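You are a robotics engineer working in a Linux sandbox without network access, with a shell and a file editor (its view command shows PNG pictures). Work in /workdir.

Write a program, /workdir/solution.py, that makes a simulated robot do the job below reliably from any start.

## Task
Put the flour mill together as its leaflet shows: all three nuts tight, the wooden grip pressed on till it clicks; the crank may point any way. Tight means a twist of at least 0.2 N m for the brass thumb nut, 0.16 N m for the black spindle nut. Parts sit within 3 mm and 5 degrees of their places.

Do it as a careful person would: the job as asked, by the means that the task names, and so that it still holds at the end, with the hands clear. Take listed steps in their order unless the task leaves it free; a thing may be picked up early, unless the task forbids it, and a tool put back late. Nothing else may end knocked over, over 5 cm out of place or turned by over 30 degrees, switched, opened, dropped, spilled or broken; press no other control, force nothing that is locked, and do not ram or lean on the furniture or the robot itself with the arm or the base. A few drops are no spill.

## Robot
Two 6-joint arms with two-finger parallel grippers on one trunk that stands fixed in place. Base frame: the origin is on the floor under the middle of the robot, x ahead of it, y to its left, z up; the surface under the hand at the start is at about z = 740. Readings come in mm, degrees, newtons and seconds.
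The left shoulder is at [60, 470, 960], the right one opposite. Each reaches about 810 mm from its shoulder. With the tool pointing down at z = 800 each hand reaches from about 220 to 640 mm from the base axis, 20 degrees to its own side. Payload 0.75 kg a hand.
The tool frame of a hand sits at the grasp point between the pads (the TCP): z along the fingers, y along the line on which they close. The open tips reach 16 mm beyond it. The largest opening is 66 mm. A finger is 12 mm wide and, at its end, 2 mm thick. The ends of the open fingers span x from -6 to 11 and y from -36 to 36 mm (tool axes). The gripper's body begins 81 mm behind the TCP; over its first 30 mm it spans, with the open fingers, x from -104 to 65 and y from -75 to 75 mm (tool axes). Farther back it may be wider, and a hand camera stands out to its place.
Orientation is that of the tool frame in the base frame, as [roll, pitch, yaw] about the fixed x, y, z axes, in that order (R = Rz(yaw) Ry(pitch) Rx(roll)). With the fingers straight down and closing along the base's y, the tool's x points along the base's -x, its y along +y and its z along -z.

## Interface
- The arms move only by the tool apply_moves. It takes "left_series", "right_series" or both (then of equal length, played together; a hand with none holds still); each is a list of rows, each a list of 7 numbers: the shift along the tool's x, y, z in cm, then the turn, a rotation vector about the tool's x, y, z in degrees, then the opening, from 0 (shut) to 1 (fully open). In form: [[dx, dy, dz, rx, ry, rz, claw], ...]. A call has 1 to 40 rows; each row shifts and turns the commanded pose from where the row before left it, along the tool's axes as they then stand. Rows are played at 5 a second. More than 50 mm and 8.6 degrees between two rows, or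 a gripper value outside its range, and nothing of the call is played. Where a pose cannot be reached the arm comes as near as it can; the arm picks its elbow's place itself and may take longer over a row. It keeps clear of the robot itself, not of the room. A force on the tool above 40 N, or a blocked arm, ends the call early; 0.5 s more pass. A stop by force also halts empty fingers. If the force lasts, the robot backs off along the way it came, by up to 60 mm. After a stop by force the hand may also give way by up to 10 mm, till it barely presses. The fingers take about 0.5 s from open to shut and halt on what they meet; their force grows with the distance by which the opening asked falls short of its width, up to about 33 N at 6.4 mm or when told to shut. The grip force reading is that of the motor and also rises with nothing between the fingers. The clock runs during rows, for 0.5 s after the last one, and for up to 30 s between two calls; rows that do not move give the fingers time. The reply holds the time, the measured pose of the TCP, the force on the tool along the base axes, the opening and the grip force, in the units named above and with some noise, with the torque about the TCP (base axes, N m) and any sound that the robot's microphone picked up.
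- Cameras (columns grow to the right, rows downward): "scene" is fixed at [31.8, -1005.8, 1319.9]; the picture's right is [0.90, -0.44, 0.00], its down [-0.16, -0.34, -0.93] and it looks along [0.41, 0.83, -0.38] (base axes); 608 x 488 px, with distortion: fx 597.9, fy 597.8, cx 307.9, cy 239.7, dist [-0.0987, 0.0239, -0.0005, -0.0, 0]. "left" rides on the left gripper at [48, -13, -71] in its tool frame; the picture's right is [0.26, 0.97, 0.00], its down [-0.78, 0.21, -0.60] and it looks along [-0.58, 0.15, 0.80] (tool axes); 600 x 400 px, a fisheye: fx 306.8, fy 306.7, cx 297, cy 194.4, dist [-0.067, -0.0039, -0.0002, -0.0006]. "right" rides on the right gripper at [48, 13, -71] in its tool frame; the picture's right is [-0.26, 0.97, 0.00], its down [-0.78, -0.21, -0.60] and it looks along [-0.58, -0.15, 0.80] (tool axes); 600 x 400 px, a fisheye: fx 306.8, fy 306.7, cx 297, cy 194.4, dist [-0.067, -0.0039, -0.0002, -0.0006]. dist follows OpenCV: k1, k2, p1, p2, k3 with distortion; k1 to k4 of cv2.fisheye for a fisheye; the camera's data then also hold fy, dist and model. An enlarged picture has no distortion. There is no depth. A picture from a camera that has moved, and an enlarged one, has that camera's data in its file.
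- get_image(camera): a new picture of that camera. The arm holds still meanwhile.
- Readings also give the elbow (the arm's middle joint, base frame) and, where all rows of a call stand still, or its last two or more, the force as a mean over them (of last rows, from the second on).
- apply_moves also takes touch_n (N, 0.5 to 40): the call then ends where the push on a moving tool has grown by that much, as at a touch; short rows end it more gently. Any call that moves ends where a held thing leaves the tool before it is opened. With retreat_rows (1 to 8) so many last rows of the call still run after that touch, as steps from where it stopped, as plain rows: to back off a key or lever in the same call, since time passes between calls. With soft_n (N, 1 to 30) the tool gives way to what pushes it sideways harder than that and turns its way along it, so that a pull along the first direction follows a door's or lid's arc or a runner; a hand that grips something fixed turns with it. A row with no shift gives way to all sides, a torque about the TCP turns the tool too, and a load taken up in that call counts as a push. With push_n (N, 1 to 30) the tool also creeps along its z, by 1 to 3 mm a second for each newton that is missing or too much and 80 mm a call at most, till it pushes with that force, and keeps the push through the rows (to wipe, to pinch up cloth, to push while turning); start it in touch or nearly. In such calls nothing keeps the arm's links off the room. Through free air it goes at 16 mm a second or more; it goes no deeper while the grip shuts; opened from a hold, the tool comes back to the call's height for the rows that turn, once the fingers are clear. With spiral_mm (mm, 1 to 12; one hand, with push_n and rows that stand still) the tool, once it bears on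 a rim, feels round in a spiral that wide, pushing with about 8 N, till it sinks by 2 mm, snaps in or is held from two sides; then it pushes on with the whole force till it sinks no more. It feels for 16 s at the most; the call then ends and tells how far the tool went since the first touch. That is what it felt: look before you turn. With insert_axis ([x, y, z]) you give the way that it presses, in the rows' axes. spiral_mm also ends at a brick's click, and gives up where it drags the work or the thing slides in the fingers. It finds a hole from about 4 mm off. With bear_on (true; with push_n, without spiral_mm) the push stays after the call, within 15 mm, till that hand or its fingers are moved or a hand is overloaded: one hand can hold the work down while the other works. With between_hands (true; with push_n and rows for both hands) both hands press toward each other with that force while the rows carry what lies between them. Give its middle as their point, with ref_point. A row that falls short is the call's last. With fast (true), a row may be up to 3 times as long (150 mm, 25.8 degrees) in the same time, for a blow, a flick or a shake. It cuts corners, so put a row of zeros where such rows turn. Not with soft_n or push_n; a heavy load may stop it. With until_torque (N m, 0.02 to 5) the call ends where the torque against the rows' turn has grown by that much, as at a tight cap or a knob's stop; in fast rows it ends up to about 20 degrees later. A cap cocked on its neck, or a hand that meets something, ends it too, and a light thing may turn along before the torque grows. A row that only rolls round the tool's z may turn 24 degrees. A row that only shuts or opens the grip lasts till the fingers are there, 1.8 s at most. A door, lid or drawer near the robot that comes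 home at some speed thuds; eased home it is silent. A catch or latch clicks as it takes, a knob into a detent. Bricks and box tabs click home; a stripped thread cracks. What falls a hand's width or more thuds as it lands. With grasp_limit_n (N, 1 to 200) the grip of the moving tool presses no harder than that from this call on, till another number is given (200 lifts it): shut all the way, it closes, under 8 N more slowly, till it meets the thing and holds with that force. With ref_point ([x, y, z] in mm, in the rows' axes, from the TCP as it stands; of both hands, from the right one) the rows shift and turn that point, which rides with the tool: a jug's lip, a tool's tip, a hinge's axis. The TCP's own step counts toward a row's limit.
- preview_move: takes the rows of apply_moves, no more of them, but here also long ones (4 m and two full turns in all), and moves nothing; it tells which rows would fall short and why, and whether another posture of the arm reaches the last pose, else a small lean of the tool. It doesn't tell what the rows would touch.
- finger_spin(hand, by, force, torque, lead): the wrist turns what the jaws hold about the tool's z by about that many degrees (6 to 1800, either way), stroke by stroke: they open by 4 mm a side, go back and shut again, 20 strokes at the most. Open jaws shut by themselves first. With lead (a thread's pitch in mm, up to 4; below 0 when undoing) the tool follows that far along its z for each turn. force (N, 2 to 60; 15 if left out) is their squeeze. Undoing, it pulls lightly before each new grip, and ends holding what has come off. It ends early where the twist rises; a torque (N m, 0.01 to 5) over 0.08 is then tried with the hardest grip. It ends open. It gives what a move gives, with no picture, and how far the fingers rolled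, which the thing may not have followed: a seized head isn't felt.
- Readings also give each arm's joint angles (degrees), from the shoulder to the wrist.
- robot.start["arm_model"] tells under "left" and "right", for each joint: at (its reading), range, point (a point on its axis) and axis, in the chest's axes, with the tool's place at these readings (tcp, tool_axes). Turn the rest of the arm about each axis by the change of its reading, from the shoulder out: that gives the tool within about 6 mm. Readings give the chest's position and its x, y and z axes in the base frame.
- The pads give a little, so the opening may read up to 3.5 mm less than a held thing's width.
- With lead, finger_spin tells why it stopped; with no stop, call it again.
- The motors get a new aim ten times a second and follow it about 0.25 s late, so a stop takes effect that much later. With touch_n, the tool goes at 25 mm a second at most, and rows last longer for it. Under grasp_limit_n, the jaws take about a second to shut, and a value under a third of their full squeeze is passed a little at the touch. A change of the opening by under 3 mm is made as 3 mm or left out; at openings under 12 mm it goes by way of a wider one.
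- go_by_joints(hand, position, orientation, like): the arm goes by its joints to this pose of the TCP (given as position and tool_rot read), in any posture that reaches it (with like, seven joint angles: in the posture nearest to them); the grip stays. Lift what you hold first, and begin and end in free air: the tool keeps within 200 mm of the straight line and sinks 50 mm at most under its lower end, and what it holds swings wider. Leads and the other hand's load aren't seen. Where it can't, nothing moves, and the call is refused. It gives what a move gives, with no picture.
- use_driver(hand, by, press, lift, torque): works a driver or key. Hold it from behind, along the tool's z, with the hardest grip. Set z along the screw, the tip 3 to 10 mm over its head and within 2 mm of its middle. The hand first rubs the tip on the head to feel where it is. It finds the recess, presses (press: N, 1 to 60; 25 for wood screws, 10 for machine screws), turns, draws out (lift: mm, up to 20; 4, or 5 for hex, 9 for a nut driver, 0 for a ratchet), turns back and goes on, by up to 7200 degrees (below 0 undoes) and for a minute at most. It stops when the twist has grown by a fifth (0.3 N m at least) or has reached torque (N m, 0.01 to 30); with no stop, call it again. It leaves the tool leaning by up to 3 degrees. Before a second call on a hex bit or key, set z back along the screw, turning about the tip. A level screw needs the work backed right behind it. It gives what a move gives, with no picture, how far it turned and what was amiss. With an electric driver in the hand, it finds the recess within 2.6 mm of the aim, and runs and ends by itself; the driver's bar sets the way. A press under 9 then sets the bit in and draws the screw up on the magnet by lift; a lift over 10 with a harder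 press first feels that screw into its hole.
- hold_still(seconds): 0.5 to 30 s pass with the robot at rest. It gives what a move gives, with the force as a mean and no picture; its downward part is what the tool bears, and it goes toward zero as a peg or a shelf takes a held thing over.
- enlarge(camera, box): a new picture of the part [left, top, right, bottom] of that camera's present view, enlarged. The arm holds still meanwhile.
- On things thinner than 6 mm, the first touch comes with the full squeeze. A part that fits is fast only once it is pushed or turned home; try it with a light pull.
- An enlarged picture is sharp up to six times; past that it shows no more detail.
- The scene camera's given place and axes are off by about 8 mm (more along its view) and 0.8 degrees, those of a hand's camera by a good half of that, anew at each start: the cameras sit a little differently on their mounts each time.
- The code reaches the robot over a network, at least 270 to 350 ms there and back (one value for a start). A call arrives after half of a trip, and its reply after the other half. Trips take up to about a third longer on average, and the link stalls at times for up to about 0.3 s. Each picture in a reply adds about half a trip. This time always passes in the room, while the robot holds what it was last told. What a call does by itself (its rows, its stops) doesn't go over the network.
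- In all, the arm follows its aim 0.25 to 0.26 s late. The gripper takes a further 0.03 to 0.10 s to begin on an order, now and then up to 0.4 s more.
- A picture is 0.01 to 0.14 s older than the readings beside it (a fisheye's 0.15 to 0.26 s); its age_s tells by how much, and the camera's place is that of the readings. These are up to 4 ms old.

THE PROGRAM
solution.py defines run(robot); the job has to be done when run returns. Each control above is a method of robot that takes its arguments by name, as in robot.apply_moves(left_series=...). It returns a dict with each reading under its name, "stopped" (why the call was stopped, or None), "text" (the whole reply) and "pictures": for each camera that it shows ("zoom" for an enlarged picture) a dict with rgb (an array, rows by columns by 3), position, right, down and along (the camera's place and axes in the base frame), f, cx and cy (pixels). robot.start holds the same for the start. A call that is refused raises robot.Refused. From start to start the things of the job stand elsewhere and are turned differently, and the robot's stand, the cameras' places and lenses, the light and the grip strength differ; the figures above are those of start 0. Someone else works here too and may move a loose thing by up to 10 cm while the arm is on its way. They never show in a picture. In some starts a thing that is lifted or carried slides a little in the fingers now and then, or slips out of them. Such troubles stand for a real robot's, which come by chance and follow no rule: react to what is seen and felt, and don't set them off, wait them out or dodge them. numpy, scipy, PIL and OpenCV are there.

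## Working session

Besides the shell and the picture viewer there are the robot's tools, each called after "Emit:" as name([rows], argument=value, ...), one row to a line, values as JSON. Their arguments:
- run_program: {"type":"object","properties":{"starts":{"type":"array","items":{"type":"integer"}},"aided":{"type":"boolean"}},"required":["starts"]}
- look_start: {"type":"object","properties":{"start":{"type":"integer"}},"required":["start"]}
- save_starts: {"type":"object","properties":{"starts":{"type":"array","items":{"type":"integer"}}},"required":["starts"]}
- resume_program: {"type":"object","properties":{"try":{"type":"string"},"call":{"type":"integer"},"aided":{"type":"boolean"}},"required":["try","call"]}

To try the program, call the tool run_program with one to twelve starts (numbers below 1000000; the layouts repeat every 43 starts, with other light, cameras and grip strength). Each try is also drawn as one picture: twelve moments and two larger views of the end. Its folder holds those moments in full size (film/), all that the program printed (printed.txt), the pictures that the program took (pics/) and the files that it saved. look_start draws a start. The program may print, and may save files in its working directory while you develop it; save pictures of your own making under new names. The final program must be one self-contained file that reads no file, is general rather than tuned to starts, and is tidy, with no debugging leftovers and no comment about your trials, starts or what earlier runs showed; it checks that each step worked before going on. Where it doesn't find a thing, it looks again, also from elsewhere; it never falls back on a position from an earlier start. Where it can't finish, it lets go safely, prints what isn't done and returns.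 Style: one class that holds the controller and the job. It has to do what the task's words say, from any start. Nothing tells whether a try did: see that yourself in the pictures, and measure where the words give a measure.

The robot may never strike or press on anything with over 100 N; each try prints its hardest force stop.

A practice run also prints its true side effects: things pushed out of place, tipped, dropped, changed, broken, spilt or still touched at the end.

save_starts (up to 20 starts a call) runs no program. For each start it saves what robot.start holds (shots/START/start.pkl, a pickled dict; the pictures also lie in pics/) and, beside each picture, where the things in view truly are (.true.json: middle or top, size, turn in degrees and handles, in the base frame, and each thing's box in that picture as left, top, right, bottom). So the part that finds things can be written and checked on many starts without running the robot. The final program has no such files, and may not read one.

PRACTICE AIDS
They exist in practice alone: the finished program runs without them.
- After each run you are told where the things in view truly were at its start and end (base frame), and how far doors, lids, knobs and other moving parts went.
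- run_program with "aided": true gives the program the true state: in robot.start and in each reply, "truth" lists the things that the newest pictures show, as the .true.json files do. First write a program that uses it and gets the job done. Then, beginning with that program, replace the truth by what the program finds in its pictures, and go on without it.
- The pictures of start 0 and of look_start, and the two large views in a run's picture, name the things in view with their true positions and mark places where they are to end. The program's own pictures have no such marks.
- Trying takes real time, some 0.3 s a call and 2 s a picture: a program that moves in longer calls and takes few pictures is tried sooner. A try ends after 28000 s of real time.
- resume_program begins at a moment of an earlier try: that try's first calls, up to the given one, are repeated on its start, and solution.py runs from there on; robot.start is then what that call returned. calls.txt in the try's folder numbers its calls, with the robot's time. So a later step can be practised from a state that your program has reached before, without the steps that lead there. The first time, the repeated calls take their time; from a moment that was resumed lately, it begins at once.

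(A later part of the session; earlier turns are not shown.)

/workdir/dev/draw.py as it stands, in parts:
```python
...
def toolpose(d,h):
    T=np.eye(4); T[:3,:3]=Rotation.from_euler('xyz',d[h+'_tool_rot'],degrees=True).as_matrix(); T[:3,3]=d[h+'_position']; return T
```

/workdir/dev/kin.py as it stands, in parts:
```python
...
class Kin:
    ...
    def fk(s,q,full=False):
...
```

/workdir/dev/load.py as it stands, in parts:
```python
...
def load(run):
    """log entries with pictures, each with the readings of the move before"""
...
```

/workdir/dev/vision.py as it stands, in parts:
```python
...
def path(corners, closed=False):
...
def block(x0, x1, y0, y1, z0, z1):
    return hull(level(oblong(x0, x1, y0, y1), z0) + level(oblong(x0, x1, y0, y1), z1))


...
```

```bash
cd /workdir; cat dev/shapes.py dev/kin.py dev/base0.py dev/truth.py dev/draw.py dev/load.py dev/mont.py
```

```text
from vision import *


def fingers(width):
    """Both fingers in the tool's frame."""
    pieces = []
    for side in (-1, 1):
        def spots(*points):
            return [(x + 2.8, side * (width / 2 + y), z) for x, y, z in points]
        pieces += [path(spots((5, -0.1, 16), (-5, -0.1, 16), (-23.7, 5.1, -34))),
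                   path(spots((5, 1.1, 16), (13.2, 22.5, -29))),
                   hull(spots((5, 0.4, 16), (-5, 0.4, 16), (5, 1, 16), (-5, 1, 16), (-36, 9, -68), (-36, 36, -68),
                              (19, 36, -60), (20, 7, -50), (20, 7, -68))),
                   hull(spots((19, 7, -48), (19, 40, -48), (30, 7, -53), (30, 40, -53), (33, 7, -68), (33, 40, -68),
                              (19, 7, -68), (19, 40, -68)))]
    model = shape(*pieces)
    model.margin = 1.0
    return model


def rod(radius, y, top):
    return turned([(radius, 56), (radius, top - 1.5), (radius - 1, top)], rings=[(radius - 1, top), (radius, 56)], at=(0, y))


def nut(radius, collar, shoulder, height, bore):
    return turned([(collar, 0), (collar, shoulder - 0.01), (radius, shoulder), (radius, height - 1), (radius - 1, height)],
                  [(bore, 0), (bore, height)], [(radius, shoulder), (radius, height - 1), (radius - 1, height), (bore, height)])


SHAPES = {
    "body": shape(
        path(level(oblong(-68, 68, -80, 80), 55.6), True), path(level(oblong(-68, 68, -80, 80), 4.4), True),
        path([(-67, -30, 12), (-67, -30, 44), (-67, 30, 44), (-67, 30, 12)], True),
        *(path([(x, y, 12), (x, y, 44)]) for x, y in oblong(-67, 67, -79, 79)),
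        block(-67, 67, -79, 79, 4, 55.5), rod(4, 0, 190), rod(3, 64, 158), rod(3, -64, 158)),
    "board": prism(oblong(-145, 145, -115, 115), 0.5, 9.5),
    "drawer": shape(
        prism(oblong(-45, -38, -34, 34), 0, 35), prism(oblong(-68, -45, -9, 9), 8, 26),
        path([(-38, -28, 29), (68, -28, 29), (68, 28, 29), (-38, 28, 29)]),
        path([(-38, -25, 29), (65, -25, 29), (65, 25, 29), (-38, 25, 29)]),
        path([(-38, -28, 0), (68, -28, 0), (68, 28, 0), (-38, 28, 0)]),
        *(path([(68, y, 0), (68, y, 29)]) for y in (-28, 28)),
        block(-38, 68, -28, -25, 0, 29), block(-38, 68, 25, 28, 0, 29), block(65, 68, -28, 28, 0, 29),
        block(-38, 68, -28, 28, 0, 3)),
    "grey stone": turned([(28, 0), (28, 18)], [(4.5, 0), (4.5, 18)], [(28, 0.5), (28, 17.5), (4.5, 17)]),
    "bush": turned([(9, 0), (9, 8.3), (8.3, 9)], [(4.5, 0), (4.5, 9)], [(9, 0.7), (9, 8.3), (8.3, 9), (5.5, 9), (4.5, 8)]),
    "shaft": shape(prism(hexagon(20), 0, 14), prism(hexagon(13), 83, 96),
                   turned([(9, 14), (9, 82), (8, 83)], rings=[(9, 82), (9, 14), (4.5, 96)])),
    "beige stone": shape(turned([(28, 0), (28, 20)], [(11, 0), (11, 20)], [(28, 0.5), (28, 19.5)]),
                         path(level(hexagon(21), 20), True)),
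    "casing": turned([(40, 0), (40, 41), (39, 42)], [(29, 0), (29, 40), (31, 42)], [(40, 0), (40, 41), (31, 42), (29, 40)]),
    "hopper": turned([(36, 0), (36, 12), (51, 29), (51, 41)], [(20, 0), (20, 8), (49.5, 29), (49.5, 41)],
                     [(51, 41), (49.5, 41), (51, 29), (49.5, 29)]),
    "pillar": turned([(9, 0), (9, 81), (8, 82)], [(3.5, 0), (3.5, 82)], [(9, 0.5), (9, 81), (3.5, 81)]),
    "bridge": shape(prism(oblong(-15, 15, -78, 78), 0, 8), circle(10, 8), circle(3.9, 8, (0, 64)), circle(3.9, 8, (0, -64))),
    "crank": shape(path(level(hexagon(14), 12), True),
                   *(path([(s * 11, 10, z), (s * 11, -76, z)]) for s in (-1, 1) for z in (0, 12)),
                   *(circle(11, z, (0, -76), (180, 360)) for z in (0, 12)),
                   block(-11, 11, -80, 10, 0, 12), turned([(3.6, 12), (3.6, 30)], rings=[(3.2, 30)], at=(0, -76))),
    "thumb nut": nut(13, 7, 4, 14, 3.6),
    "spindle nut": nut(17, 9, 5, 17, 4.6),
    "grip": turned([(10, 0), (10, 21.9), (13, 22), (13, 35), (9, 39), (3, 40)], rings=[(10, 0), (13, 23), (13, 35)]),
}
import numpy as np
from scipy.spatial.transform import Rotation as Rot
J=[0,1,3,4,5,6]
class Kin:
    def __init__(s, start, h):
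        m=start['arm_model'][h]
        s.q0=np.radians(np.array(m['at'])[J]); s.pt=np.array(m['point'],float)[J]+np.array(start['chest position']); s.ax=np.array(m['axis'],float)[J]
        s.ax/=np.linalg.norm(s.ax,axis=1)[:,None]
        s.p0=np.array(m['tcp'],float)+np.array(start['chest position']); s.R0=Rot.from_matrix(np.array(m['tool_axes']).T).as_matrix()
    def fk(s,q,full=False):
        R=np.eye(3); t=np.zeros(3); P=[];A=[]
        for i in range(6):
            P.append(R@s.pt[i]+t); A.append(R@s.ax[i])
            Q=Rot.from_rotvec(s.ax[i]*(q[i]-s.q0[i])).as_matrix()
            t=t+R@(s.pt[i]-Q@s.pt[i]); R=R@Q
        p=R@s.p0+t; Rt=R@s.R0
        if full: return p,Rt,np.array(P),np.array(A)
        return p,Rt
    def jac(s,q):
        p,R,P,A=s.fk(q,True)
        return np.vstack([np.cross(A,p-P).T,A.T])
    def ik(s,p,R,q):
        q=np.array(q,float)
        for _ in range(30):
            pp,RR=s.fk(q); e=np.r_[p-pp,Rot.from_matrix(R@RR.T).as_rotvec()]
            d=np.linalg.solve(s.jac(q),e); n=np.abs(d).max()
            q+=d*min(1,0.4/max(n,1e-9))
            if n<1e-8: break
        return q
def pose(d,h): return np.array(d[h+'_position'],float), Rot.from_euler('xyz',d[h+'_tool_rot'],degrees=True).as_matrix()
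import pickle, numpy as np
from scipy.spatial.transform import Rotation as Rot
np.set_printoptions(precision=2, suppress=True, linewidth=200)
DOWN = np.diag([-1.0, 1.0, -1.0])
def ori(yaw=0, tilt=0, roll=0):
    return Rot.from_euler('z', yaw, degrees=True).as_matrix() @ Rot.from_euler('y', -tilt, degrees=True).as_matrix() @ DOWN @ Rot.from_euler('z', roll, degrees=True).as_matrix()
class B:
    verbose = True
    def __init__(s, robot):
        s.r = robot; s.last = robot.start; s.log = []; s.npic = 0
        s.cmd = {h: s.pose(h) for h in ('left', 'right')}
        s.claw = {h: s.last[h+'_width']/66 for h in ('left', 'right')}
        s.keep('start', robot.start)
    def keep(s, tag, r):
        d = {k: v for k, v in r.items() if k != 'pictures'}
        d['pics'] = {c: {k: v for k, v in p.items() if k != 'rgb'} for c, p in r.get('pictures', {}).items()}
        d['tag'] = tag; d['cmd'] = dict(s.cmd)
        s.log.append(d)
    def save(s):
        pickle.dump(s.log, open('log.pkl', 'wb'))
    def pose(s, h):
        return np.array(s.last[h+'_position'], float), Rot.from_euler('xyz', s.last[h+'_tool_rot'], degrees=True).as_matrix()
    def rows(s, h, p, R, claw, n):
        p0, R0 = s.cmd[h]
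        w = Rot.from_matrix(R0.T @ R).as_rotvec()
        out = []
        u = np.linspace(0, 1, n+1)
        for a, b in zip(u[:-1], u[1:]):
            Ra = R0 @ Rot.from_rotvec(w*a).as_matrix()
            out.append([*(Ra.T @ (p-p0)*(b-a)/10), *np.degrees(w*(b-a)), claw])
        return [[float(x) for x in r] for r in out]
    def go(s, step=30, turn=7, still=2, **kw):
        tg = {h: kw.pop(h) for h in ('left', 'right') if h in kw}
        n = 1
        for h, t in tg.items():
            p0, R0 = s.cmd[h]
            n = max(n, int(np.ceil(np.linalg.norm(np.array(t[0])-p0)/step)), int(np.ceil(np.degrees(Rot.from_matrix(R0.T @ t[1]).magnitude())/turn)))
        a = {}
        for h, t in tg.items():
            if len(t) > 2: s.claw[h] = t[2]
            a[h+'_series'] = s.rows(h, np.array(t[0], float), t[1], s.claw[h], n) + [[0, 0, 0, 0, 0, 0, s.claw[h]]]*still
            s.cmd[h] = (np.array(t[0], float), t[1])
        s.last = s.r.apply_moves(**a, **kw)
        s.keep('go', s.last)
        for h in tg:
            p, R = s.pose(h)
            if s.verbose: print(h, 't', s.last['t'], 'cmd', s.cmd[h][0], 'err', p-s.cmd[h][0], 'rot', np.degrees(Rot.from_matrix(R @ s.cmd[h][1].T).as_rotvec()), 'F', s.last[h+'_wrist_force'], 'w', s.last[h+'_width'], s.last['stopped'], list(s.last.get('pictures', {})))
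        return s.last
    def pic(s, c):
        r = s.r.get_image(camera=c); s.keep('pic', r); return r
    def zoom(s, c, box):
        r = s.r.enlarge(camera=c, box=[int(round(b)) for b in box]); s.keep('zoom', r); return r
from shapes import *
NAMES={'red mill body':'body','flour drawer':'drawer','grey millstone':'grey stone','brass bush':'bush','drive shaft':'shaft','beige millstone':'beige stone','wooden stone casing':'casing','copper hopper':'hopper','black pillar':'pillar','red bridge bar':'bridge','mill crank':'crank','brass thumb nut':'thumb nut','black spindle nut':'spindle nut','wooden crank grip':'grip'}
def world(truth):
    out=[]
    for t in truth:
        if t['name'] not in NAMES: continue
        n=NAMES[t['name']]; T=flat(*t['centre'][:2],t['foot_top_z'][0],t['yaw']+90)
        if n=='crank': T=T@flat(2,38,0)
        out.append((n,T))
        if n=='grey stone': out.append(('board',T@flat(105,60,-10)))
        if n=='bridge': out.append(('board',T@flat(-65,0,-18)))
    return out
def fit_mount(v,M,width):
    F=fingers(width); P,T=visible(v,[(F,inv(M))],0)
    G=np.array([(a,b,c,0,0,0) for a in range(-10,11,1) for b in range(-8,9,1) for c in range(-9,10,3)],float)
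    sc=agreement(v,[inv(nudge(M,g)) for g in G],P,T,2.0)
    return refine([(v,lambda x:[(F,inv(nudge(M,x)))],1)],[4,4,4,.4,.4,.4],G[sc.argmax()],reaches=(5,3,2,2)).unknowns
from vision import *
def overlay(view, things, count=None, scale=1, spacing=3):
    im=cv2.resize(view.rgb.clip(0,255).astype('u1'),None,fx=scale,fy=scale,interpolation=cv2.INTER_CUBIC)
    for k in range(len(things) if count is None else count):
        P,T=visible(view,things,k,spacing)
        if len(P):
            for u,v in project(view,carry(things[k][1],P)):
                u=int(round((u+.5)*scale-.5)); v=int(round((v+.5)*scale-.5))
                im[v,u]=(0,255,0); im[min(v+1,im.shape[0]-1),u]=(0,255,0)
    return im
def sheet(ims,out,cols=3):
    h=max(i.shape[0] for i in ims); w=max(i.shape[1] for i in ims)
    W=np.zeros((h*((len(ims)+cols-1)//cols),w*cols,3),'u1')
    for k,i in enumerate(ims): W[k//cols*h:k//cols*h+i.shape[0],k%cols*w:k%cols*w+i.shape[1]]=i
    cv2.imwrite(out,W[...,::-1])
def toolpose(d,h):
    T=np.eye(4); T[:3,:3]=Rotation.from_euler('xyz',d[h+'_tool_rot'],degrees=True).as_matrix(); T[:3,3]=d[h+'_position']; return T
import pickle, glob, numpy as np, os
from PIL import Image
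def load(run):
    """log entries with pictures, each with the readings of the move before"""
    L=pickle.load(open(f'runs/{run}/log.pkl','rb'))
    files=[f for f in sorted(glob.glob(f'runs/{run}/pics/*.png'),key=lambda f:int(os.path.basename(f).split('_')[0])) if not os.path.basename(f).startswith('000_')]
    out=[]; last=L[0]; k=0
    for d in L[1:]:
        if d['tag'] in('pic','zoom'):
            (c,p),=d['pics'].items(); p=dict(p); p['file']=files[k]; k+=1
            p['read']=last
            ds={h:np.linalg.norm(np.array(last[h+'_position'])-p['position']) for h in('left','right')}
            p['hand']=min(ds,key=ds.get) if min(ds.values())<100 else 'scene'
            out.append(p)
        else: last=d
    assert k==len(files)
    return L,out
def rgb(p): return np.array(Image.open(p['file']).convert('RGB'))
import sys
from PIL import Image, ImageDraw
def mont(files, out, cols=2, scale=1.0):
    ims=[Image.open(f).convert('RGB') for f in files]
    w=int(max(i.width for i in ims)*scale); h=int(max(i.height for i in ims)*scale)
    W=Image.new('RGB',(w*cols,h*((len(ims)+cols-1)//cols)))
    for k,(i,f) in enumerate(zip(ims,files)):
        i=i.resize((int(i.width*scale),int(i.height*scale)),Image.LANCZOS)
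        ImageDraw.Draw(i).text((3,3),f.split('/')[-1],fill=(0,255,0))
        W.paste(i,((k%cols)*w,(k//cols)*h))
    W.save(out)
if __name__=='__main__':
    mont(sys.argv[4:], sys.argv[1], int(sys.argv[2]), float(sys.argv[3]))
```

View /workdir/start0/pics/000_scene.png

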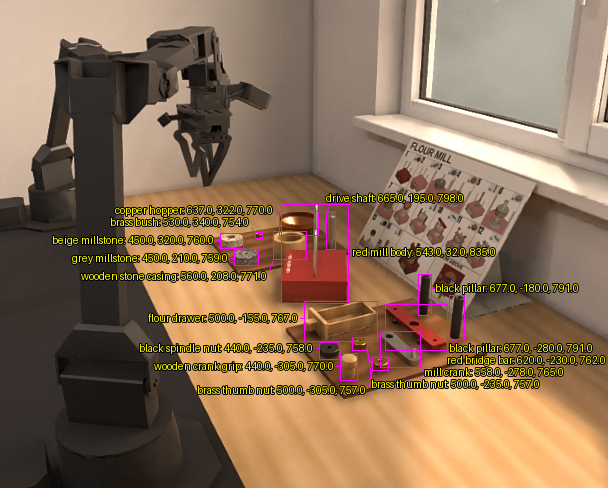

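```bash
cd /workdir; cat /tmp/cal.py; cat solution.py; ls /tmp/*.py /tmp/*.pkl; ls runs/006_start0 runs/006_start0/pics | head -30; python3 -c "
import json
for t in json.load(open('shots/0/pics/000_scene.true.json')): print(t)
" | cut -c1-400
```

```text
import sys; sys.path.insert(0,'dev')
from load import *; from draw import *; from truth import *
np.set_printoptions(precision=1, suppress=True, linewidth=200)
run=sys.argv[1]
L,P=load(run); Wd=world(L[0]['truth']); out=[]; ims=[]
for h in('left','right'):
    Q=[p for p in P if p['hand']==h][:44]; mo=None
    for pf,pz in zip(Q[::2],Q[1::2]):
        vf,vz=[make_view(dict(p,rgb=rgb(p))) for p in(pf,pz)]
        tool=toolpose(pf['read'],h); M=inv(tool)@vf.given; F=fingers(pf['read'][h+'_width'])
        if mo is None: mo=fit_mount(vf,M,pf['read'][h+'_width']); print(h,'mount',mo)
        M=nudge(M,mo)
        def stage(x):
            C=inv(nudge(tool,x)@M); return [(SHAPES[n],C@T) for n,T in Wd]+[(F,inv(M))]
        th=stage(np.zeros(6)); S=[visible(vf,th,k,5) for k in range(len(Wd))]
        Pw=np.vstack([carry(T,s[0]) for (n,T),s in zip(Wd,S)]); Tw=np.vstack([s[1]@T[:3,:3].T for (n,T),s in zip(Wd,S)])
        G=np.array([(0,0,z,a,b,c) for a in np.arange(-9,9.1,.75) for b in np.arange(-9,9.1,.75) for c in range(-6,7,2) for z in(-10,0)])
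        sc=agreement(vf,[inv(nudge(tool,g)@M) for g in G],Pw[::2],Tw[::2],2.5)
        r=refine([(vf,stage,len(Wd))],[10,10,10,5,5,5],G[sc.argmax()],reaches=(10,8,6,4,3))
        r=refine([(vf,stage,len(Wd)),(vz,stage,len(Wd))],[10,10,10,5,5,5],r.unknowns,reaches=(4,3,2,2))
        sh=np.average(r.shares,weights=r.sizes); q=np.array(pf['read'][h+'_joint angles'])[[0,1,3,4,5,6]]
        out.append(dict(h=h,read=pf['read'],x=r.unknowns,share=sh,mo=mo,M=M,cov=r.covariance))
        if len(sys.argv)>2: print(h[0],q,r.unknowns,round(sh,2))
        if len(out) in (2,3,13,24,25,35): ims.append(overlay(vz,stage(r.unknowns),len(Wd)))
pickle.dump((L[0],out),open(f'/tmp/cal_{run}.pkl','wb')); sheet(ims,f'/tmp/{run}.png',3)
import pickle, numpy as np
from scipy.spatial.transform import Rotation as Rot
np.set_printoptions(precision=2, suppress=True, linewidth=200)
DOWN = np.diag([-1.0, 1.0, -1.0])
def ori(yaw=0, tilt=0, roll=0):
    return Rot.from_euler('z', yaw, degrees=True).as_matrix() @ Rot.from_euler('y', -tilt, degrees=True).as_matrix() @ DOWN @ Rot.from_euler('z', roll, degrees=True).as_matrix()
class B:
    verbose = True
    def __init__(s, robot):
        s.r = robot; s.last = robot.start; s.log = []; s.npic = 0
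        s.cmd = {h: s.pose(h) for h in ('left', 'right')}
        s.claw = {h: s.last[h+'_width']/66 for h in ('left', 'right')}
        s.keep('start', robot.start)
    def keep(s, tag, r):
        d = {k: v for k, v in r.items() if k != 'pictures'}
        d['pics'] = {c: {k: v for k, v in p.items() if k != 'rgb'} for c, p in r.get('pictures', {}).items()}
        d['tag'] = tag; d['cmd'] = dict(s.cmd)
        s.log.append(d)
    def save(s):
        pickle.dump(s.log, open('log.pkl', 'wb'))
    def pose(s, h):
        return np.array(s.last[h+'_position'], float), Rot.from_euler('xyz', s.last[h+'_tool_rot'], degrees=True).as_matrix()
    def rows(s, h, p, R, claw, n):
        p0, R0 = s.cmd[h]
        w = Rot.from_matrix(R0.T @ R).as_rotvec()
        out = []
        u = np.linspace(0, 1, n+1)
        for a, b in zip(u[:-1], u[1:]):
            Ra = R0 @ Rot.from_rotvec(w*a).as_matrix()
            out.append([*(Ra.T @ (p-p0)*(b-a)/10), *np.degrees(w*(b-a)), claw])
        return [[float(x) for x in r] for r in out]
    def go(s, step=30, turn=7, still=2, **kw):
        tg = {h: kw.pop(h) for h in ('left', 'right') if h in kw}
        n = 1
        for h, t in tg.items():
            p0, R0 = s.cmd[h]
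            n = max(n, int(np.ceil(np.linalg.norm(np.array(t[0])-p0)/step)), int(np.ceil(np.degrees(Rot.from_matrix(R0.T @ t[1]).magnitude())/turn)))
        a = {}
        for h, t in tg.items():
            if len(t) > 2: s.claw[h] = t[2]
            a[h+'_series'] = s.rows(h, np.array(t[0], float), t[1], s.claw[h], n) + [[0, 0, 0, 0, 0, 0, s.claw[h]]]*still
            s.cmd[h] = (np.array(t[0], float), t[1])
        s.last = s.r.apply_moves(**a, **kw)
        s.keep('go', s.last)
        for h in tg:
            p, R = s.pose(h)
            if s.verbose: print(h, 't', s.last['t'], 'cmd', s.cmd[h][0], 'err', p-s.cmd[h][0], 'rot', np.degrees(Rot.from_matrix(R @ s.cmd[h][1].T).as_rotvec()), 'F', s.last[h+'_wrist_force'], 'w', s.last[h+'_width'], s.last['stopped'], list(s.last.get('pictures', {})))
        return s.last
    def pic(s, c):
        r = s.r.get_image(camera=c); s.keep('pic', r); return r
    def zoom(s, c, box):
        r = s.r.enlarge(camera=c, box=[int(round(b)) for b in box]); s.keep('zoom', r); return r
def run(robot):
    b = B(robot); b.verbose = False
    b.go(left=([290, 450, 900], ori(-40, 0), 1), right=([290, -450, 900], ori(40, 0), 1))
    b.go(left=([290, 450, 810], ori(-90, -10), 1), right=([290, -450, 810], ori(90, -10), 1))
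    for w in (66, 50, 34, 18, 8, 0):
        b.go(left=(*b.cmd['left'], w/66), right=(*b.cmd['right'], w/66), still=6)
        for h in ('left', 'right'):
            b.pic(h); b.zoom(h, [170, 60, 430, 320])
    b.save()
/tmp/an.py
/tmp/cal.py
/tmp/cal_006_start0.pkl
/tmp/cal_006_start11.pkl
/tmp/cal_006_start5.pkl
/tmp/fing.py
/tmp/fing2.py
/tmp/fing3.py
/tmp/lay.py
/tmp/meas.py
/tmp/mount.py
/tmp/top.py
runs/006_start0:
calls.txt
film
film.png
log.pkl
pics
printed.txt
solution.py

runs/006_start0/pics:
000_left.json
000_left.png
000_right.json
000_right.png
000_scene.json
000_scene.png
004_left.json
004_left.png
005_zoom.json
005_zoom.png
007_left.json
007_left.png
008_zoom.json
008_zoom.png
011_left.json
011_left.png
012_zoom.json
012_zoom.png
014_left.json
014_left.png
time_s
things
```

```bash
cd /workdir; cat > /tmp/reg.py <<'E'
import sys; sys.path.insert(0,'dev')
from kin import *; from vision import *; from draw import toolpose
import pickle
np.set_printoptions(precision=2, suppress=True, linewidth=200)
for run in ('006_start0','006_start5','006_start11'):
    S,out=pickle.load(open(f'/tmp/cal_{run}.pkl','rb'))
    if run.endswith('t0'):
        for h in ('left','right'): print(h,S['arm_model'][h]['range'],S['arm_model'][h]['axis'],S['arm_model'][h]['point'],S['arm_model'][h]['at'])
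    for h in('left','right'):
        K=Kin(S,h); D=[o for o in out if o['h']==h]; sh=np.array([o['share'] for o in D]); D=[o for o in D if o['share']>0.8*np.median(sh)]
        def feats(o,mode):
            q=np.radians(np.array(o['read'][h+'_joint angles'])[J]); p,R,P,A=K.fk(q,True)
            Jm=np.vstack([np.cross(A,p-P).T*np.pi/180,A.T])
            c=p+R@o['M'][:3,3]
            cols=[Jm]
            sp=[2]*6
            if 'm' in mode:
                cols.append(np.vstack([np.cross(R.T,p-c).T*np.pi/180,R])); sp+=[.5]*3
                cols.append(np.vstack([R,0*R])); sp+=[1]*3
            if 'g' in mode:
                el=P[2]; wr=P[4]; 
                masses=[(1,(P[1]+el)/2,1),(1,(el+wr)/2,2),(1,wr+(p-wr)*0.35,5)]
                tau=np.zeros(6)
                for m,cm,last in masses:
                    for j in range(last+1): tau[j]+=A[j]@np.cross(cm-P[j],[0,0,-m])/1000
                cols.append(Jm*tau); sp+=[5,5,5,20,20,20]
            if 'b' in mode:
                cols.append(np.vstack([np.eye(3),np.zeros((3,3))])); sp+=[3]*3
            if 's' in mode:
                cols.append(Jm*(q-K.q0)); sp+=[1]*6
            if 'k' in mode:
                e=gap(np.block([[o['read']['cmd'][h][1],np.array(o['read']['cmd'][h][0])[:,None]],[np.array([[0,0,0,1.]])]]),toolpose(o['read'],h))
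                dq=np.linalg.solve(Jm,e); cols.append(Jm*np.clip(dq,-.5,.5)); sp+=[1]*6
            return np.hstack(cols),np.array(sp,float)
        for mode in('m','mg','mgb','mgbs'):
            F=[feats(o,mode) for o in D]; W=np.array([1,1,1,5,5,5.])*2
            A=np.vstack([f[0]*W[:,None] for f in F]); y=np.concatenate([o['x']*W for o in D])
            w=np.linalg.solve(A.T@A+np.diag(1/F[0][1]**2),A.T@y); r=((y-A@w).reshape(-1,6)/W)
            print(run,h,len(D),mode,'rms',r.std(0),'' if mode!='mgb' else w)
        print('   raw mean',np.mean([o['x'] for o in D],0),'std',np.std([o['x'] for o in D],0))
E
python3 /tmp/reg.py
```

```text
left [[-175.0, 175.0], [-104.0, 70.0], [0.0, 0.0], [2.0, 178.0], [-175.0, 175.0], [-105.0, 126.0], [-175.0, 175.0]] [[0.0, 0.0, -1.0], [0.8042, 0.5943, 0.0], [0.0, 0.0, 0.0], [0.8042, 0.5943, 0.0], [-0.5926, 0.8019, -0.0767], [0.8044, 0.5941, -0.0028], [0.0123, -0.012, 0.9999]] [[60.0, 470.0, -48.0], [60.0, 470.0, 0.0], [60.0, 470.0, 0.0], [165.7, 326.9, 248.8], [284.2, 166.6, 264.1], [343.5, 86.4, 271.8], [342.2, 87.6, 167.1]] [53.54, 24.34, 0.0, 61.26, 0.16, 95.37, 53.24]
right [[-175.0, 175.0], [-104.0, 70.0], [0.0, 0.0], [2.0, 178.0], [-175.0, 175.0], [-105.0, 126.0], [-175.0, 175.0]] [[0.0, 0.0, 1.0], [-0.8658, 0.5004, 0.0], [0.0, 0.0, 0.0], [-0.8658, 0.5004, 0.0], [0.4985, 0.8624, 0.0878], [-0.8658, 0.5003, 0.0012], [-0.0086, -0.0124, -0.9999]] [[60.0, -470.0, -48.0], [60.0, -470.0, 0.0], [60.0, -470.0, 0.0], [116.7, -371.9, 284.1], [216.4, -199.4, 301.7], [266.2, -113.2, 310.4], [265.3, -114.5, 205.7]] [59.97, 10.51, 0.0, 74.45, 0.07, 95.9, 59.66]
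006_start0 left 22 m rms [0.85 0.49 0.66 0.09 0.16 0.1 ] 
006_start0 left 22 mg rms [0.84 0.48 0.62 0.09 0.17 0.1 ] 
006_start0 left 22 mgb rms [0.42 0.34 0.62 0.09 0.16 0.1 ] [-0.66  0.06 -0.33  2.71  0.22  0.67 -0.24 -0.56  0.04  1.02 -0.75 -0.57  0.   -0.15  0.72 -8.75  0.11  0.14  0.81  3.86 -1.51]
006_start0 left 22 mgbs rms [0.4  0.29 0.56 0.09 0.14 0.08] 
   raw mean [-1.68  1.69  0.39 -1.71  1.09  1.67] std [0.84 1.02 1.18 0.48 0.36 0.88]
006_start0 right 22 m rms [1.54 2.3  2.69 0.34 0.47 0.2 ] 
006_start0 right 22 mg rms [1.56 2.17 2.72 0.35 0.45 0.21] 
006_start0 right 22 mgb rms [1.66 1.66 2.63 0.34 0.45 0.21] [-0.33  0.38 -0.83  1.25  3.22 -1.9  -0.25 -0.54 -0.16  2.09 -0.13  2.99  0.    0.12 -1.2  -4.03 20.54  0.07  6.26 -2.42  0.98]
006_start0 right 22 mgbs rms [1.48 1.56 2.48 0.32 0.45 0.22] 
   raw mean [-0.14 -5.14  0.62 -0.26  1.99  1.53] std [2.23 2.72 3.04 0.82 0.55 0.59]
006_start5 left 22 m rms [0.72 0.77 0.85 0.11 0.07 0.05] 
006_start5 left 22 mg rms [0.71 0.7  0.86 0.1  0.07 0.05] 
006_start5 left 22 mgb rms [0.61 0.56 0.83 0.11 0.06 0.05] [ 0.65  0.02  0.19 -2.12  0.68 -0.7   0.11 -0.39 -0.09  1.89  0.11  0.6   0.    0.17 -0.82 -4.6   0.13  0.01  2.05 -1.1   0.13]
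006_start5 left 22 mgbs rms [0.63 0.48 0.77 0.11 0.06 0.06] 
   raw mean [ 0.07  0.9  -1.    1.89 -1.01 -1.55] std [1.02 0.8  0.84 0.18 0.44 0.58]
006_start5 right 21 m rms [1.11 1.24 1.06 0.13 0.12 0.1 ] 
006_start5 right 21 mg rms [1.1  1.22 0.88 0.13 0.12 0.1 ] 
006_start5 right 21 mgb rms [0.92 0.9  0.81 0.14 0.11 0.11] [-0.84 -0.14 -0.15  2.33 -1.92  1.37 -0.2  -0.16  0.2   1.74 -0.11  0.25  0.    0.06  0.92  1.91  1.47 -0.03 -4.93  0.42  2.96]
006_start5 right 21 mgbs rms [0.9  0.82 0.74 0.13 0.12 0.11] 
   raw mean [-2.05  3.77  2.15  2.97 -0.19 -2.75] std [1.45 1.55 0.7  0.25 0.57 0.59]
006_start11 left 21 m rms [1.41 1.86 0.97 0.13 0.12 0.17] 
006_start11 left 21 mg rms [1.32 1.86 0.61 0.14 0.12 0.17] 
006_start11 left 21 mgb rms [0.91 1.52 0.57 0.11 0.12 0.18] [ -0.69  -0.28  -0.04   2.99  -2.77   0.06  -0.01  -0.23  -0.05   1.4   -0.48  -0.48   0.     0.03   1.92 -19.14  -0.08  -0.39  -5.4    3.06   1.97]
006_start11 left 21 mgbs rms [0.84 1.45 0.65 0.11 0.1  0.19] 
   raw mean [-3.8  -4.01  0.86 -3.51 -0.14  1.2 ] std [1.93 2.12 0.92 0.22 0.86 0.86]
006_start11 right 22 m rms [1.64 1.24 1.57 0.16 0.24 0.12] 
006_start11 right 22 mg rms [1.52 1.25 1.08 0.16 0.27 0.12] 
006_start11 right 22 mgb rms [1.22 0.7  1.   0.14 0.24 0.12] [-0.48 -0.79  0.29  2.31 -2.75  0.46 -0.12 -0.05  0.13  0.99 -0.34 -2.53  0.    0.47  1.01 -7.91  8.86 -0.36 -5.42 -2.82 -0.93]
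006_start11 right 22 mgbs rms [1.07 0.62 1.06 0.15 0.23 0.1 ] 
   raw mean [-3.16  3.59  0.81  3.24 -0.46 -1.35] std [2.43 1.48 1.24 0.18 0.65 0.67]
```

```bash
cd /workdir
cat > solution.py <<'E'
import pickle
import cv2
import numpy as np
from scipy.spatial.transform import Rotation
inv=np.linalg.inv; norm=np.linalg.norm
def frame(shift=(0, 0, 0), turn=(0, 0, 0)):
    pose = np.eye(4)
    pose[:3, :3] = cv2.Rodrigues(np.radians(np.array(turn, float)))[0]
    pose[:3, 3] = shift
    return pose
def nudge(pose, six):
    moved = frame(turn=six[3:]) @ pose
    moved[:3, 3] = pose[:3, 3] + six[:3]
    return moved
def gap(pose, start):
    turn = Rotation.from_matrix(pose[:3, :3] @ start[:3, :3].T).as_rotvec(degrees=True)
    return np.r_[pose[:3, 3] - start[:3, 3], turn]
def tool(p,yaw,tilt=0): return frame(p,(0,0,yaw))@frame(turn=(0,180-tilt,0))
J=[0,1,3,4,5,6]
class A:
    def __init__(s,robot,h):
        s.r=robot; s.h=h; st=robot.start; m=st['arm_model'][h]; c=np.array(st['chest position'])
        s.q0=np.array(m['at'])[J]; s.pt=np.array(m['point'],float)[J]+c; s.ax=np.array(m['axis'],float)[J]; s.ax/=norm(s.ax,axis=1)[:,None]
        s.T0=np.eye(4); s.T0[:3,:3]=Rotation.from_matrix(np.array(m['tool_axes']).T).as_matrix(); s.T0[:3,3]=np.array(m['tcp'])+c
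        s.log=[]; s.take(st); s.cmd=s.q.copy()
    def fk(s,q):
        T=np.eye(4); P=[];Ax=[]
        for i in range(6):
            P.append(T[:3,:3]@s.pt[i]+T[:3,3]); Ax.append(T[:3,:3]@s.ax[i])
            S=frame(turn=s.ax[i]*(q[i]-s.q0[i])); S[:3,3]=s.pt[i]-S[:3,:3]@s.pt[i]; T=T@S
        T=T@s.T0
        return T,np.vstack([np.radians(np.cross(Ax,T[:3,3]-P)).T,np.array(Ax).T])
    def ik(s,T,q):
        q=np.array(q,float)
        for _ in range(30):
            U,Jm=s.fk(q); d=np.linalg.solve(Jm,gap(T,U)); n=np.abs(d).max(); q+=d*min(1,20/max(n,1e-9))
            if n<1e-4: break
        return q
    def take(s,r):
        s.last=r; T=np.eye(4); T[:3,:3]=Rotation.from_euler('xyz',r[s.h+'_tool_rot'],degrees=True).as_matrix(); T[:3,3]=r[s.h+'_position']
        s.T=T; s.q=s.ik(T,np.array(r[s.h+'_joint angles'])[J])
    def play(s,cmds,still=2,tag=''):
        rows=[]; T=s.fk(s.cmd)[0]
        for c in cmds:
            U=s.fk(c)[0]; g=gap(inv(T)@U,np.eye(4)); rows.append([*map(float,g[:3]/10),*map(float,g[3:]),1.0]); T=U
        rows+=[[0,0,0,0,0,0,1.0]]*still
        s.take(s.r.apply_moves(**{s.h+'_series':rows})); s.cmd=np.array(cmds[-1]); s.note(tag)
    def note(s,tag): s.log.append(dict(tag=tag,cmd=s.cmd.copy(),q=s.q.copy(),t=s.last['t'],F=s.last[s.h+'_wrist_force'],text=s.last['text'][:600],stopped=s.last['stopped'],J=s.fk(s.q)[1]))
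    def joints(s,T):
        s.take(s.r.go_by_joints(hand=s.h,position=[float(x) for x in T[:3,3]],orientation=[float(x) for x in Rotation.from_matrix(T[:3,:3]).as_euler('xyz',degrees=True)]))
        s.cmd=s.ik(T,s.q); s.note('gbj')
def run(robot):
    out={}
    for h,sg in(('left',1),('right',-1)):
        a=A(robot,h); out[h]=a.log
        for T in (tool((330,sg*200,930),-sg*40),tool((560,sg*270,860),-sg*10,25)):
            a.joints(T)
            a.take(robot.hold_still(seconds=3)); a.note('hold')
            c0=a.cmd.copy(); d=np.array([.3,1.,.7,.7,.5,.45]); 
            for v in (2,2.2,2.3,2.35,1.5,0.9,0.6,0.4,0.2,0,-.2,-.4,-.6,-.8,-1,-1.05,-1.1,0,.5,.7,.9,1.1,1.3):
                a.play([c0+v*d],tag='step')
            a.take(robot.hold_still(seconds=3)); a.note('hold')
            for v,n in ((-3,1),(3,1),(-3,6),(3,6)):
                a.play(list(np.linspace(a.cmd,c0+v*d,n+1)[1:]) if n>1 else [(a.cmd+c0+v*d)/2,c0+v*d],still=0,tag='big')
                a.take(robot.hold_still(seconds=.5)); a.note('hold')
        a.joints(tool((300,sg*350,1000),-sg*30))
    pickle.dump(out,open('arm.pkl','wb'))
E
```

```text
(no output)
```

Emit:
run_program(starts=[1,2])

```text
start 1: the program crashed; ended at 102 s after 63 calls; force stops 0; side effects: none; picture: runs/011_start1/film.png
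truly, at the start (base frame, mm): red mill body middle [535.0, 21.0, 835.0], turned -125.0 degrees; flour drawer middle [500.0, -155.0, 767.0], turned -90.0 degrees; grey millstone middle [443.0, 204.0, 759.0], turned -87.0 degrees; brass bush middle [516.0, 338.0, 754.0], turned -87.0 degrees; drive shaft middle [658.0, 201.0, 798.0], turned -87.0 degrees; beige millstone middle [437.0, 314.0, 760.0], turned -87.0 degrees; wooden stone casing middle [553.0, 208.0, 771.0], turned -87.0 degrees; copper hopper middle [624.0, 326.0, 770.0], turned -87.0 degrees; black pillar middle [677.0, -180.0, 791.0], turned -90.0 degrees; black pillar middle [677.0, -280.0, 791.0], turned -90.0 degrees; red bridge bar middle [620.0, -230.0, 762.0], turned -90.0 degrees; mill crank middle [558.0, -278.0, 765.0], turned -90.0 degrees; brass thumb nut middle [500.0, -235.0, 757.0], turned -90.0 degrees; brass thumb nut middle [500.0, -305.0, 757.0], turned -90.0 degrees; black spindle nut middle [440.0, -235.0, 758.0], turned -90.0 degrees; wooden crank grip middle [440.0, -305.0, 770.0], turned -90.0 degrees
truly, at the end (base frame, mm): red mill body middle [535.0, 21.0, 835.0], turned -125.0 degrees; flour drawer middle [500.0, -155.0, 767.0], turned -90.0 degrees; grey millstone middle [443.0, 204.0, 759.0], turned -87.0 degrees; brass bush middle [516.0, 338.0, 754.0], turned -87.0 degrees; drive shaft middle [658.0, 201.0, 798.0], turned -87.0 degrees; beige millstone middle [437.0, 314.0, 760.0], turned -87.0 degrees; wooden stone casing middle [553.0, 208.0, 771.0], turned -87.0 degrees; copper hopper middle [624.0, 326.0, 770.0], turned -87.0 degrees; black pillar middle [677.0, -180.0, 791.0], turned -90.0 degrees; black pillar middle [677.0, -280.0, 791.0], turned -90.0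 degrees; red bridge bar middle [620.0, -230.0, 762.0], turned -90.0 degrees; mill crank middle [558.0, -278.0, 765.0], turned -90.0 degrees; brass thumb nut middle [500.0, -235.0, 757.0], turned -90.0 degrees; brass thumb nut middle [500.0, -305.0, 757.0], turned -90.0 degrees; black spindle nut middle [440.0, -235.0, 758.0], turned -90.0 degrees; wooden crank grip middle [440.0, -305.0, 770.0], turned -90.0 degrees
Traceback (most recent call last):
  File "solution.py", line 64, in run
    a.play(list(np.linspace(a.cmd,c0+v*d,n+1)[1:]) if n>1 else [(a.cmd+c0+v*d)/2,c0+v*d],still=0,tag='big')
    ~~~~~~^^^^^^^^^^^^^^^^^^^^^^^^^^^^^^^^^^^^^^^^^^^^^^^^^^^^^^^^^^^^^^^^^^^^^^^^^^^^^^^^^^^^^^^^^^^^^^^^^
  File "solution.py", line 47, in play
    s.take(s.r.apply_moves(**{s.h+'_series':rows})); s.cmd=np.array(cmds[-1]); s.note(tag)
           ~~~~~~~~~~~~~~~^^^^^^^^^^^^^^^^^^^^^^^^
Refused: row 1 steps farther than a row can; nothing moved

start 2: the program crashed; ended at 99 s after 63 calls; force stops 0; side effects: none; picture: runs/011_start2/film.png
truly, at the start (base frame, mm): red mill body middle [536.0, -5.0, 835.0], turned -95.0 degrees; flour drawer middle [500.0, -155.0, 767.0], turned -90.0 degrees; grey millstone middle [431.0, 208.0, 759.0], turned -96.0 degrees; brass bush middle [525.0, 328.0, 754.0], turned -96.0 degrees; drive shaft middle [643.0, 169.0, 798.0], turned -96.0 degrees; beige millstone middle [443.0, 317.0, 760.0], turned -96.0 degrees; wooden stone casing middle [540.0, 193.0, 771.0], turned -96.0 degrees; copper hopper middle [629.0, 298.0, 770.0], turned -96.0 degrees; black pillar middle [677.0, -180.0, 791.0], turned -90.0 degrees; black pillar middle [677.0, -280.0, 791.0], turned -90.0 degrees; red bridge bar middle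 [620.0, -230.0, 762.0], turned -90.0 degrees; mill crank middle [558.0, -278.0, 765.0], turned -90.0 degrees; brass thumb nut middle [500.0, -235.0, 757.0], turned -90.0 degrees; brass thumb nut middle [500.0, -305.0, 757.0], turned -90.0 degrees; black spindle nut middle [440.0, -235.0, 758.0], turned -90.0 degrees; wooden crank grip middle [440.0, -305.0, 770.0], turned -90.0 degrees
truly, at the end (base frame, mm): red mill body middle [536.0, -5.0, 835.0], turned -95.0 degrees; flour drawer middle [500.0, -155.0, 767.0], turned -90.0 degrees; grey millstone middle [431.0, 208.0, 759.0], turned -96.0 degrees; brass bush middle [525.0, 328.0, 754.0], turned -96.0 degrees; drive shaft middle [643.0, 169.0, 798.0], turned -96.0 degrees; beige millstone middle [443.0, 317.0, 760.0], turned -96.0 degrees; wooden stone casing middle [540.0, 193.0, 771.0], turned -96.0 degrees; copper hopper middle [629.0, 298.0, 770.0], turned -96.0 degrees; black pillar middle [677.0, -180.0, 791.0], turned -90.0 degrees; black pillar middle [677.0, -280.0, 791.0], turned -90.0 degrees; red bridge bar middle [620.0, -230.0, 762.0], turned -90.0 degrees; mill crank middle [558.0, -278.0, 765.0], turned -90.0 degrees; brass thumb nut middle [500.0, -235.0, 757.0], turned -90.0 degrees; brass thumb nut middle [500.0, -305.0, 757.0], turned -90.0 degrees; black spindle nut middle [440.0, -235.0, 758.0], turned -90.0 degrees; wooden crank grip middle [440.0, -305.0, 770.0], turned -90.0 degrees
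Traceback (most recent call last):
  File "solution.py", line 64, in run
    a.play(list(np.linspace(a.cmd,c0+v*d,n+1)[1:]) if n>1 else [(a.cmd+c0+v*d)/2,c0+v*d],still=0,tag='big')
    ~~~~~~^^^^^^^^^^^^^^^^^^^^^^^^^^^^^^^^^^^^^^^^^^^^^^^^^^^^^^^^^^^^^^^^^^^^^^^^^^^^^^^^^^^^^^^^^^^^^^^^^
  File "solution.py", line 47, in play
    s.take(s.r.apply_moves(**{s.h+'_series':rows})); s.cmd=np.array(cmds[-1]); s.note(tag)
           ~~~~~~~~~~~~~~~^^^^^^^^^^^^^^^^^^^^^^^^
Refused: row 1 steps farther than a row can; nothing moved
```

```bash
cd /workdir; sed -i 's/((-3,1),(3,1),(-3,6),(3,6))/((-3,3),(3,3),(-3,12),(3,12))/' solution.py; cp solution.py dev/exp_arm.py
```

```text
(no output)
```

Emit:
run_program(starts=[1,2])

```text
start 1: the program ran to its end; ended at 236 s after 138 calls; force stops 0; side effects: none; picture: runs/012_start1/film.png
truly, at the start (base frame, mm): red mill body middle [535.0, 21.0, 835.0], turned -125.0 degrees; flour drawer middle [500.0, -155.0, 767.0], turned -90.0 degrees; grey millstone middle [443.0, 204.0, 759.0], turned -87.0 degrees; brass bush middle [516.0, 338.0, 754.0], turned -87.0 degrees; drive shaft middle [658.0, 201.0, 798.0], turned -87.0 degrees; beige millstone middle [437.0, 314.0, 760.0], turned -87.0 degrees; wooden stone casing middle [553.0, 208.0, 771.0], turned -87.0 degrees; copper hopper middle [624.0, 326.0, 770.0], turned -87.0 degrees; black pillar middle [677.0, -180.0, 791.0], turned -90.0 degrees; black pillar middle [677.0, -280.0, 791.0], turned -90.0 degrees; red bridge bar middle [620.0, -230.0, 762.0], turned -90.0 degrees; mill crank middle [558.0, -278.0, 765.0], turned -90.0 degrees; brass thumb nut middle [500.0, -235.0, 757.0], turned -90.0 degrees; brass thumb nut middle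 [500.0, -305.0, 757.0], turned -90.0 degrees; black spindle nut middle [440.0, -235.0, 758.0], turned -90.0 degrees; wooden crank grip middle [440.0, -305.0, 770.0], turned -90.0 degrees
truly, at the end (base frame, mm): red mill body middle [535.0, 21.0, 835.0], turned -125.0 degrees; flour drawer middle [500.0, -155.0, 767.0], turned -90.0 degrees; grey millstone middle [443.0, 204.0, 759.0], turned -87.0 degrees; brass bush middle [516.0, 338.0, 754.0], turned -87.0 degrees; drive shaft middle [658.0, 201.0, 798.0], turned -87.0 degrees; beige millstone middle [437.0, 314.0, 760.0], turned -87.0 degrees; wooden stone casing middle [553.0, 208.0, 771.0], turned -87.0 degrees; copper hopper middle [624.0, 326.0, 770.0], turned -87.0 degrees; black pillar middle [677.0, -180.0, 791.0], turned -90.0 degrees; black pillar middle [677.0, -280.0, 791.0], turned -90.0 degrees; red bridge bar middle [620.0, -230.0, 762.0], turned -90.0 degrees; mill crank middle [558.0, -278.0, 765.0], turned -90.0 degrees; brass thumb nut middle [500.0, -235.0, 757.0], turned -90.0 degrees; brass thumb nut middle [500.0, -305.0, 757.0], turned -90.0 degrees; black spindle nut middle [440.0, -235.0, 758.0], turned -90.0 degrees; wooden crank grip middle [440.0, -305.0, 770.0], turned -90.0 degrees

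start 2: the program ran to its end; ended at 230 s after 138 calls; force stops 0; side effects: none; picture: runs/012_start2/film.png
truly, at the start (base frame, mm): red mill body middle [536.0, -5.0, 835.0], turned -95.0 degrees; flour drawer middle [500.0, -155.0, 767.0], turned -90.0 degrees; grey millstone middle [431.0, 208.0, 759.0], turned -96.0 degrees; brass bush middle [525.0, 328.0, 754.0], turned -96.0 degrees; drive shaft middle [643.0, 169.0, 798.0], turned -96.0 degrees; beige millstone middle [443.0, 317.0, 760.0], turned -96.0 degrees; wooden stone casing middle [540.0, 193.0, 771.0], turned -96.0 degrees; copper hopper middle [629.0, 298.0, 770.0], turned -96.0 degrees; black pillar middle [677.0, -180.0, 791.0], turned -90.0 degrees; black pillar middle [677.0, -280.0, 791.0], turned -90.0 degrees; red bridge bar middle [620.0, -230.0, 762.0], turned -90.0 degrees; mill crank middle [558.0, -278.0, 765.0], turned -90.0 degrees; brass thumb nut middle [500.0, -235.0, 757.0], turned -90.0 degrees; brass thumb nut middle [500.0, -305.0, 757.0], turned -90.0 degrees; black spindle nut middle [440.0, -235.0, 758.0], turned -90.0 degrees; wooden crank grip middle [440.0, -305.0, 770.0], turned -90.0 degrees
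truly, at the end (base frame, mm): red mill body middle [536.0, -5.0, 835.0], turned -95.0 degrees; flour drawer middle [500.0, -155.0, 767.0], turned -90.0 degrees; grey millstone middle [431.0, 208.0, 759.0], turned -96.0 degrees; brass bush middle [525.0, 328.0, 754.0], turned -96.0 degrees; drive shaft middle [643.0, 169.0, 798.0], turned -96.0 degrees; beige millstone middle [443.0, 317.0, 760.0], turned -96.0 degrees; wooden stone casing middle [540.0, 193.0, 771.0], turned -96.0 degrees; copper hopper middle [629.0, 298.0, 770.0], turned -96.0 degrees; black pillar middle [677.0, -180.0, 791.0], turned -90.0 degrees; black pillar middle [677.0, -280.0, 791.0], turned -90.0 degrees; red bridge bar middle [620.0, -230.0, 762.0], turned -90.0 degrees; mill crank middle [569.0, -250.0, 765.0], turned -89.0 degrees; brass thumb nut middle [500.0, -235.0, 757.0], turned -90.0 degrees; brass thumb nut middle [500.0, -305.0, 757.0], turned -90.0 degrees; black spindle nut middle [440.0, -235.0, 758.0], turned -90.0 degrees; wooden crank grip middle [440.0, -305.0, 770.0], turned -90.0 degrees
```

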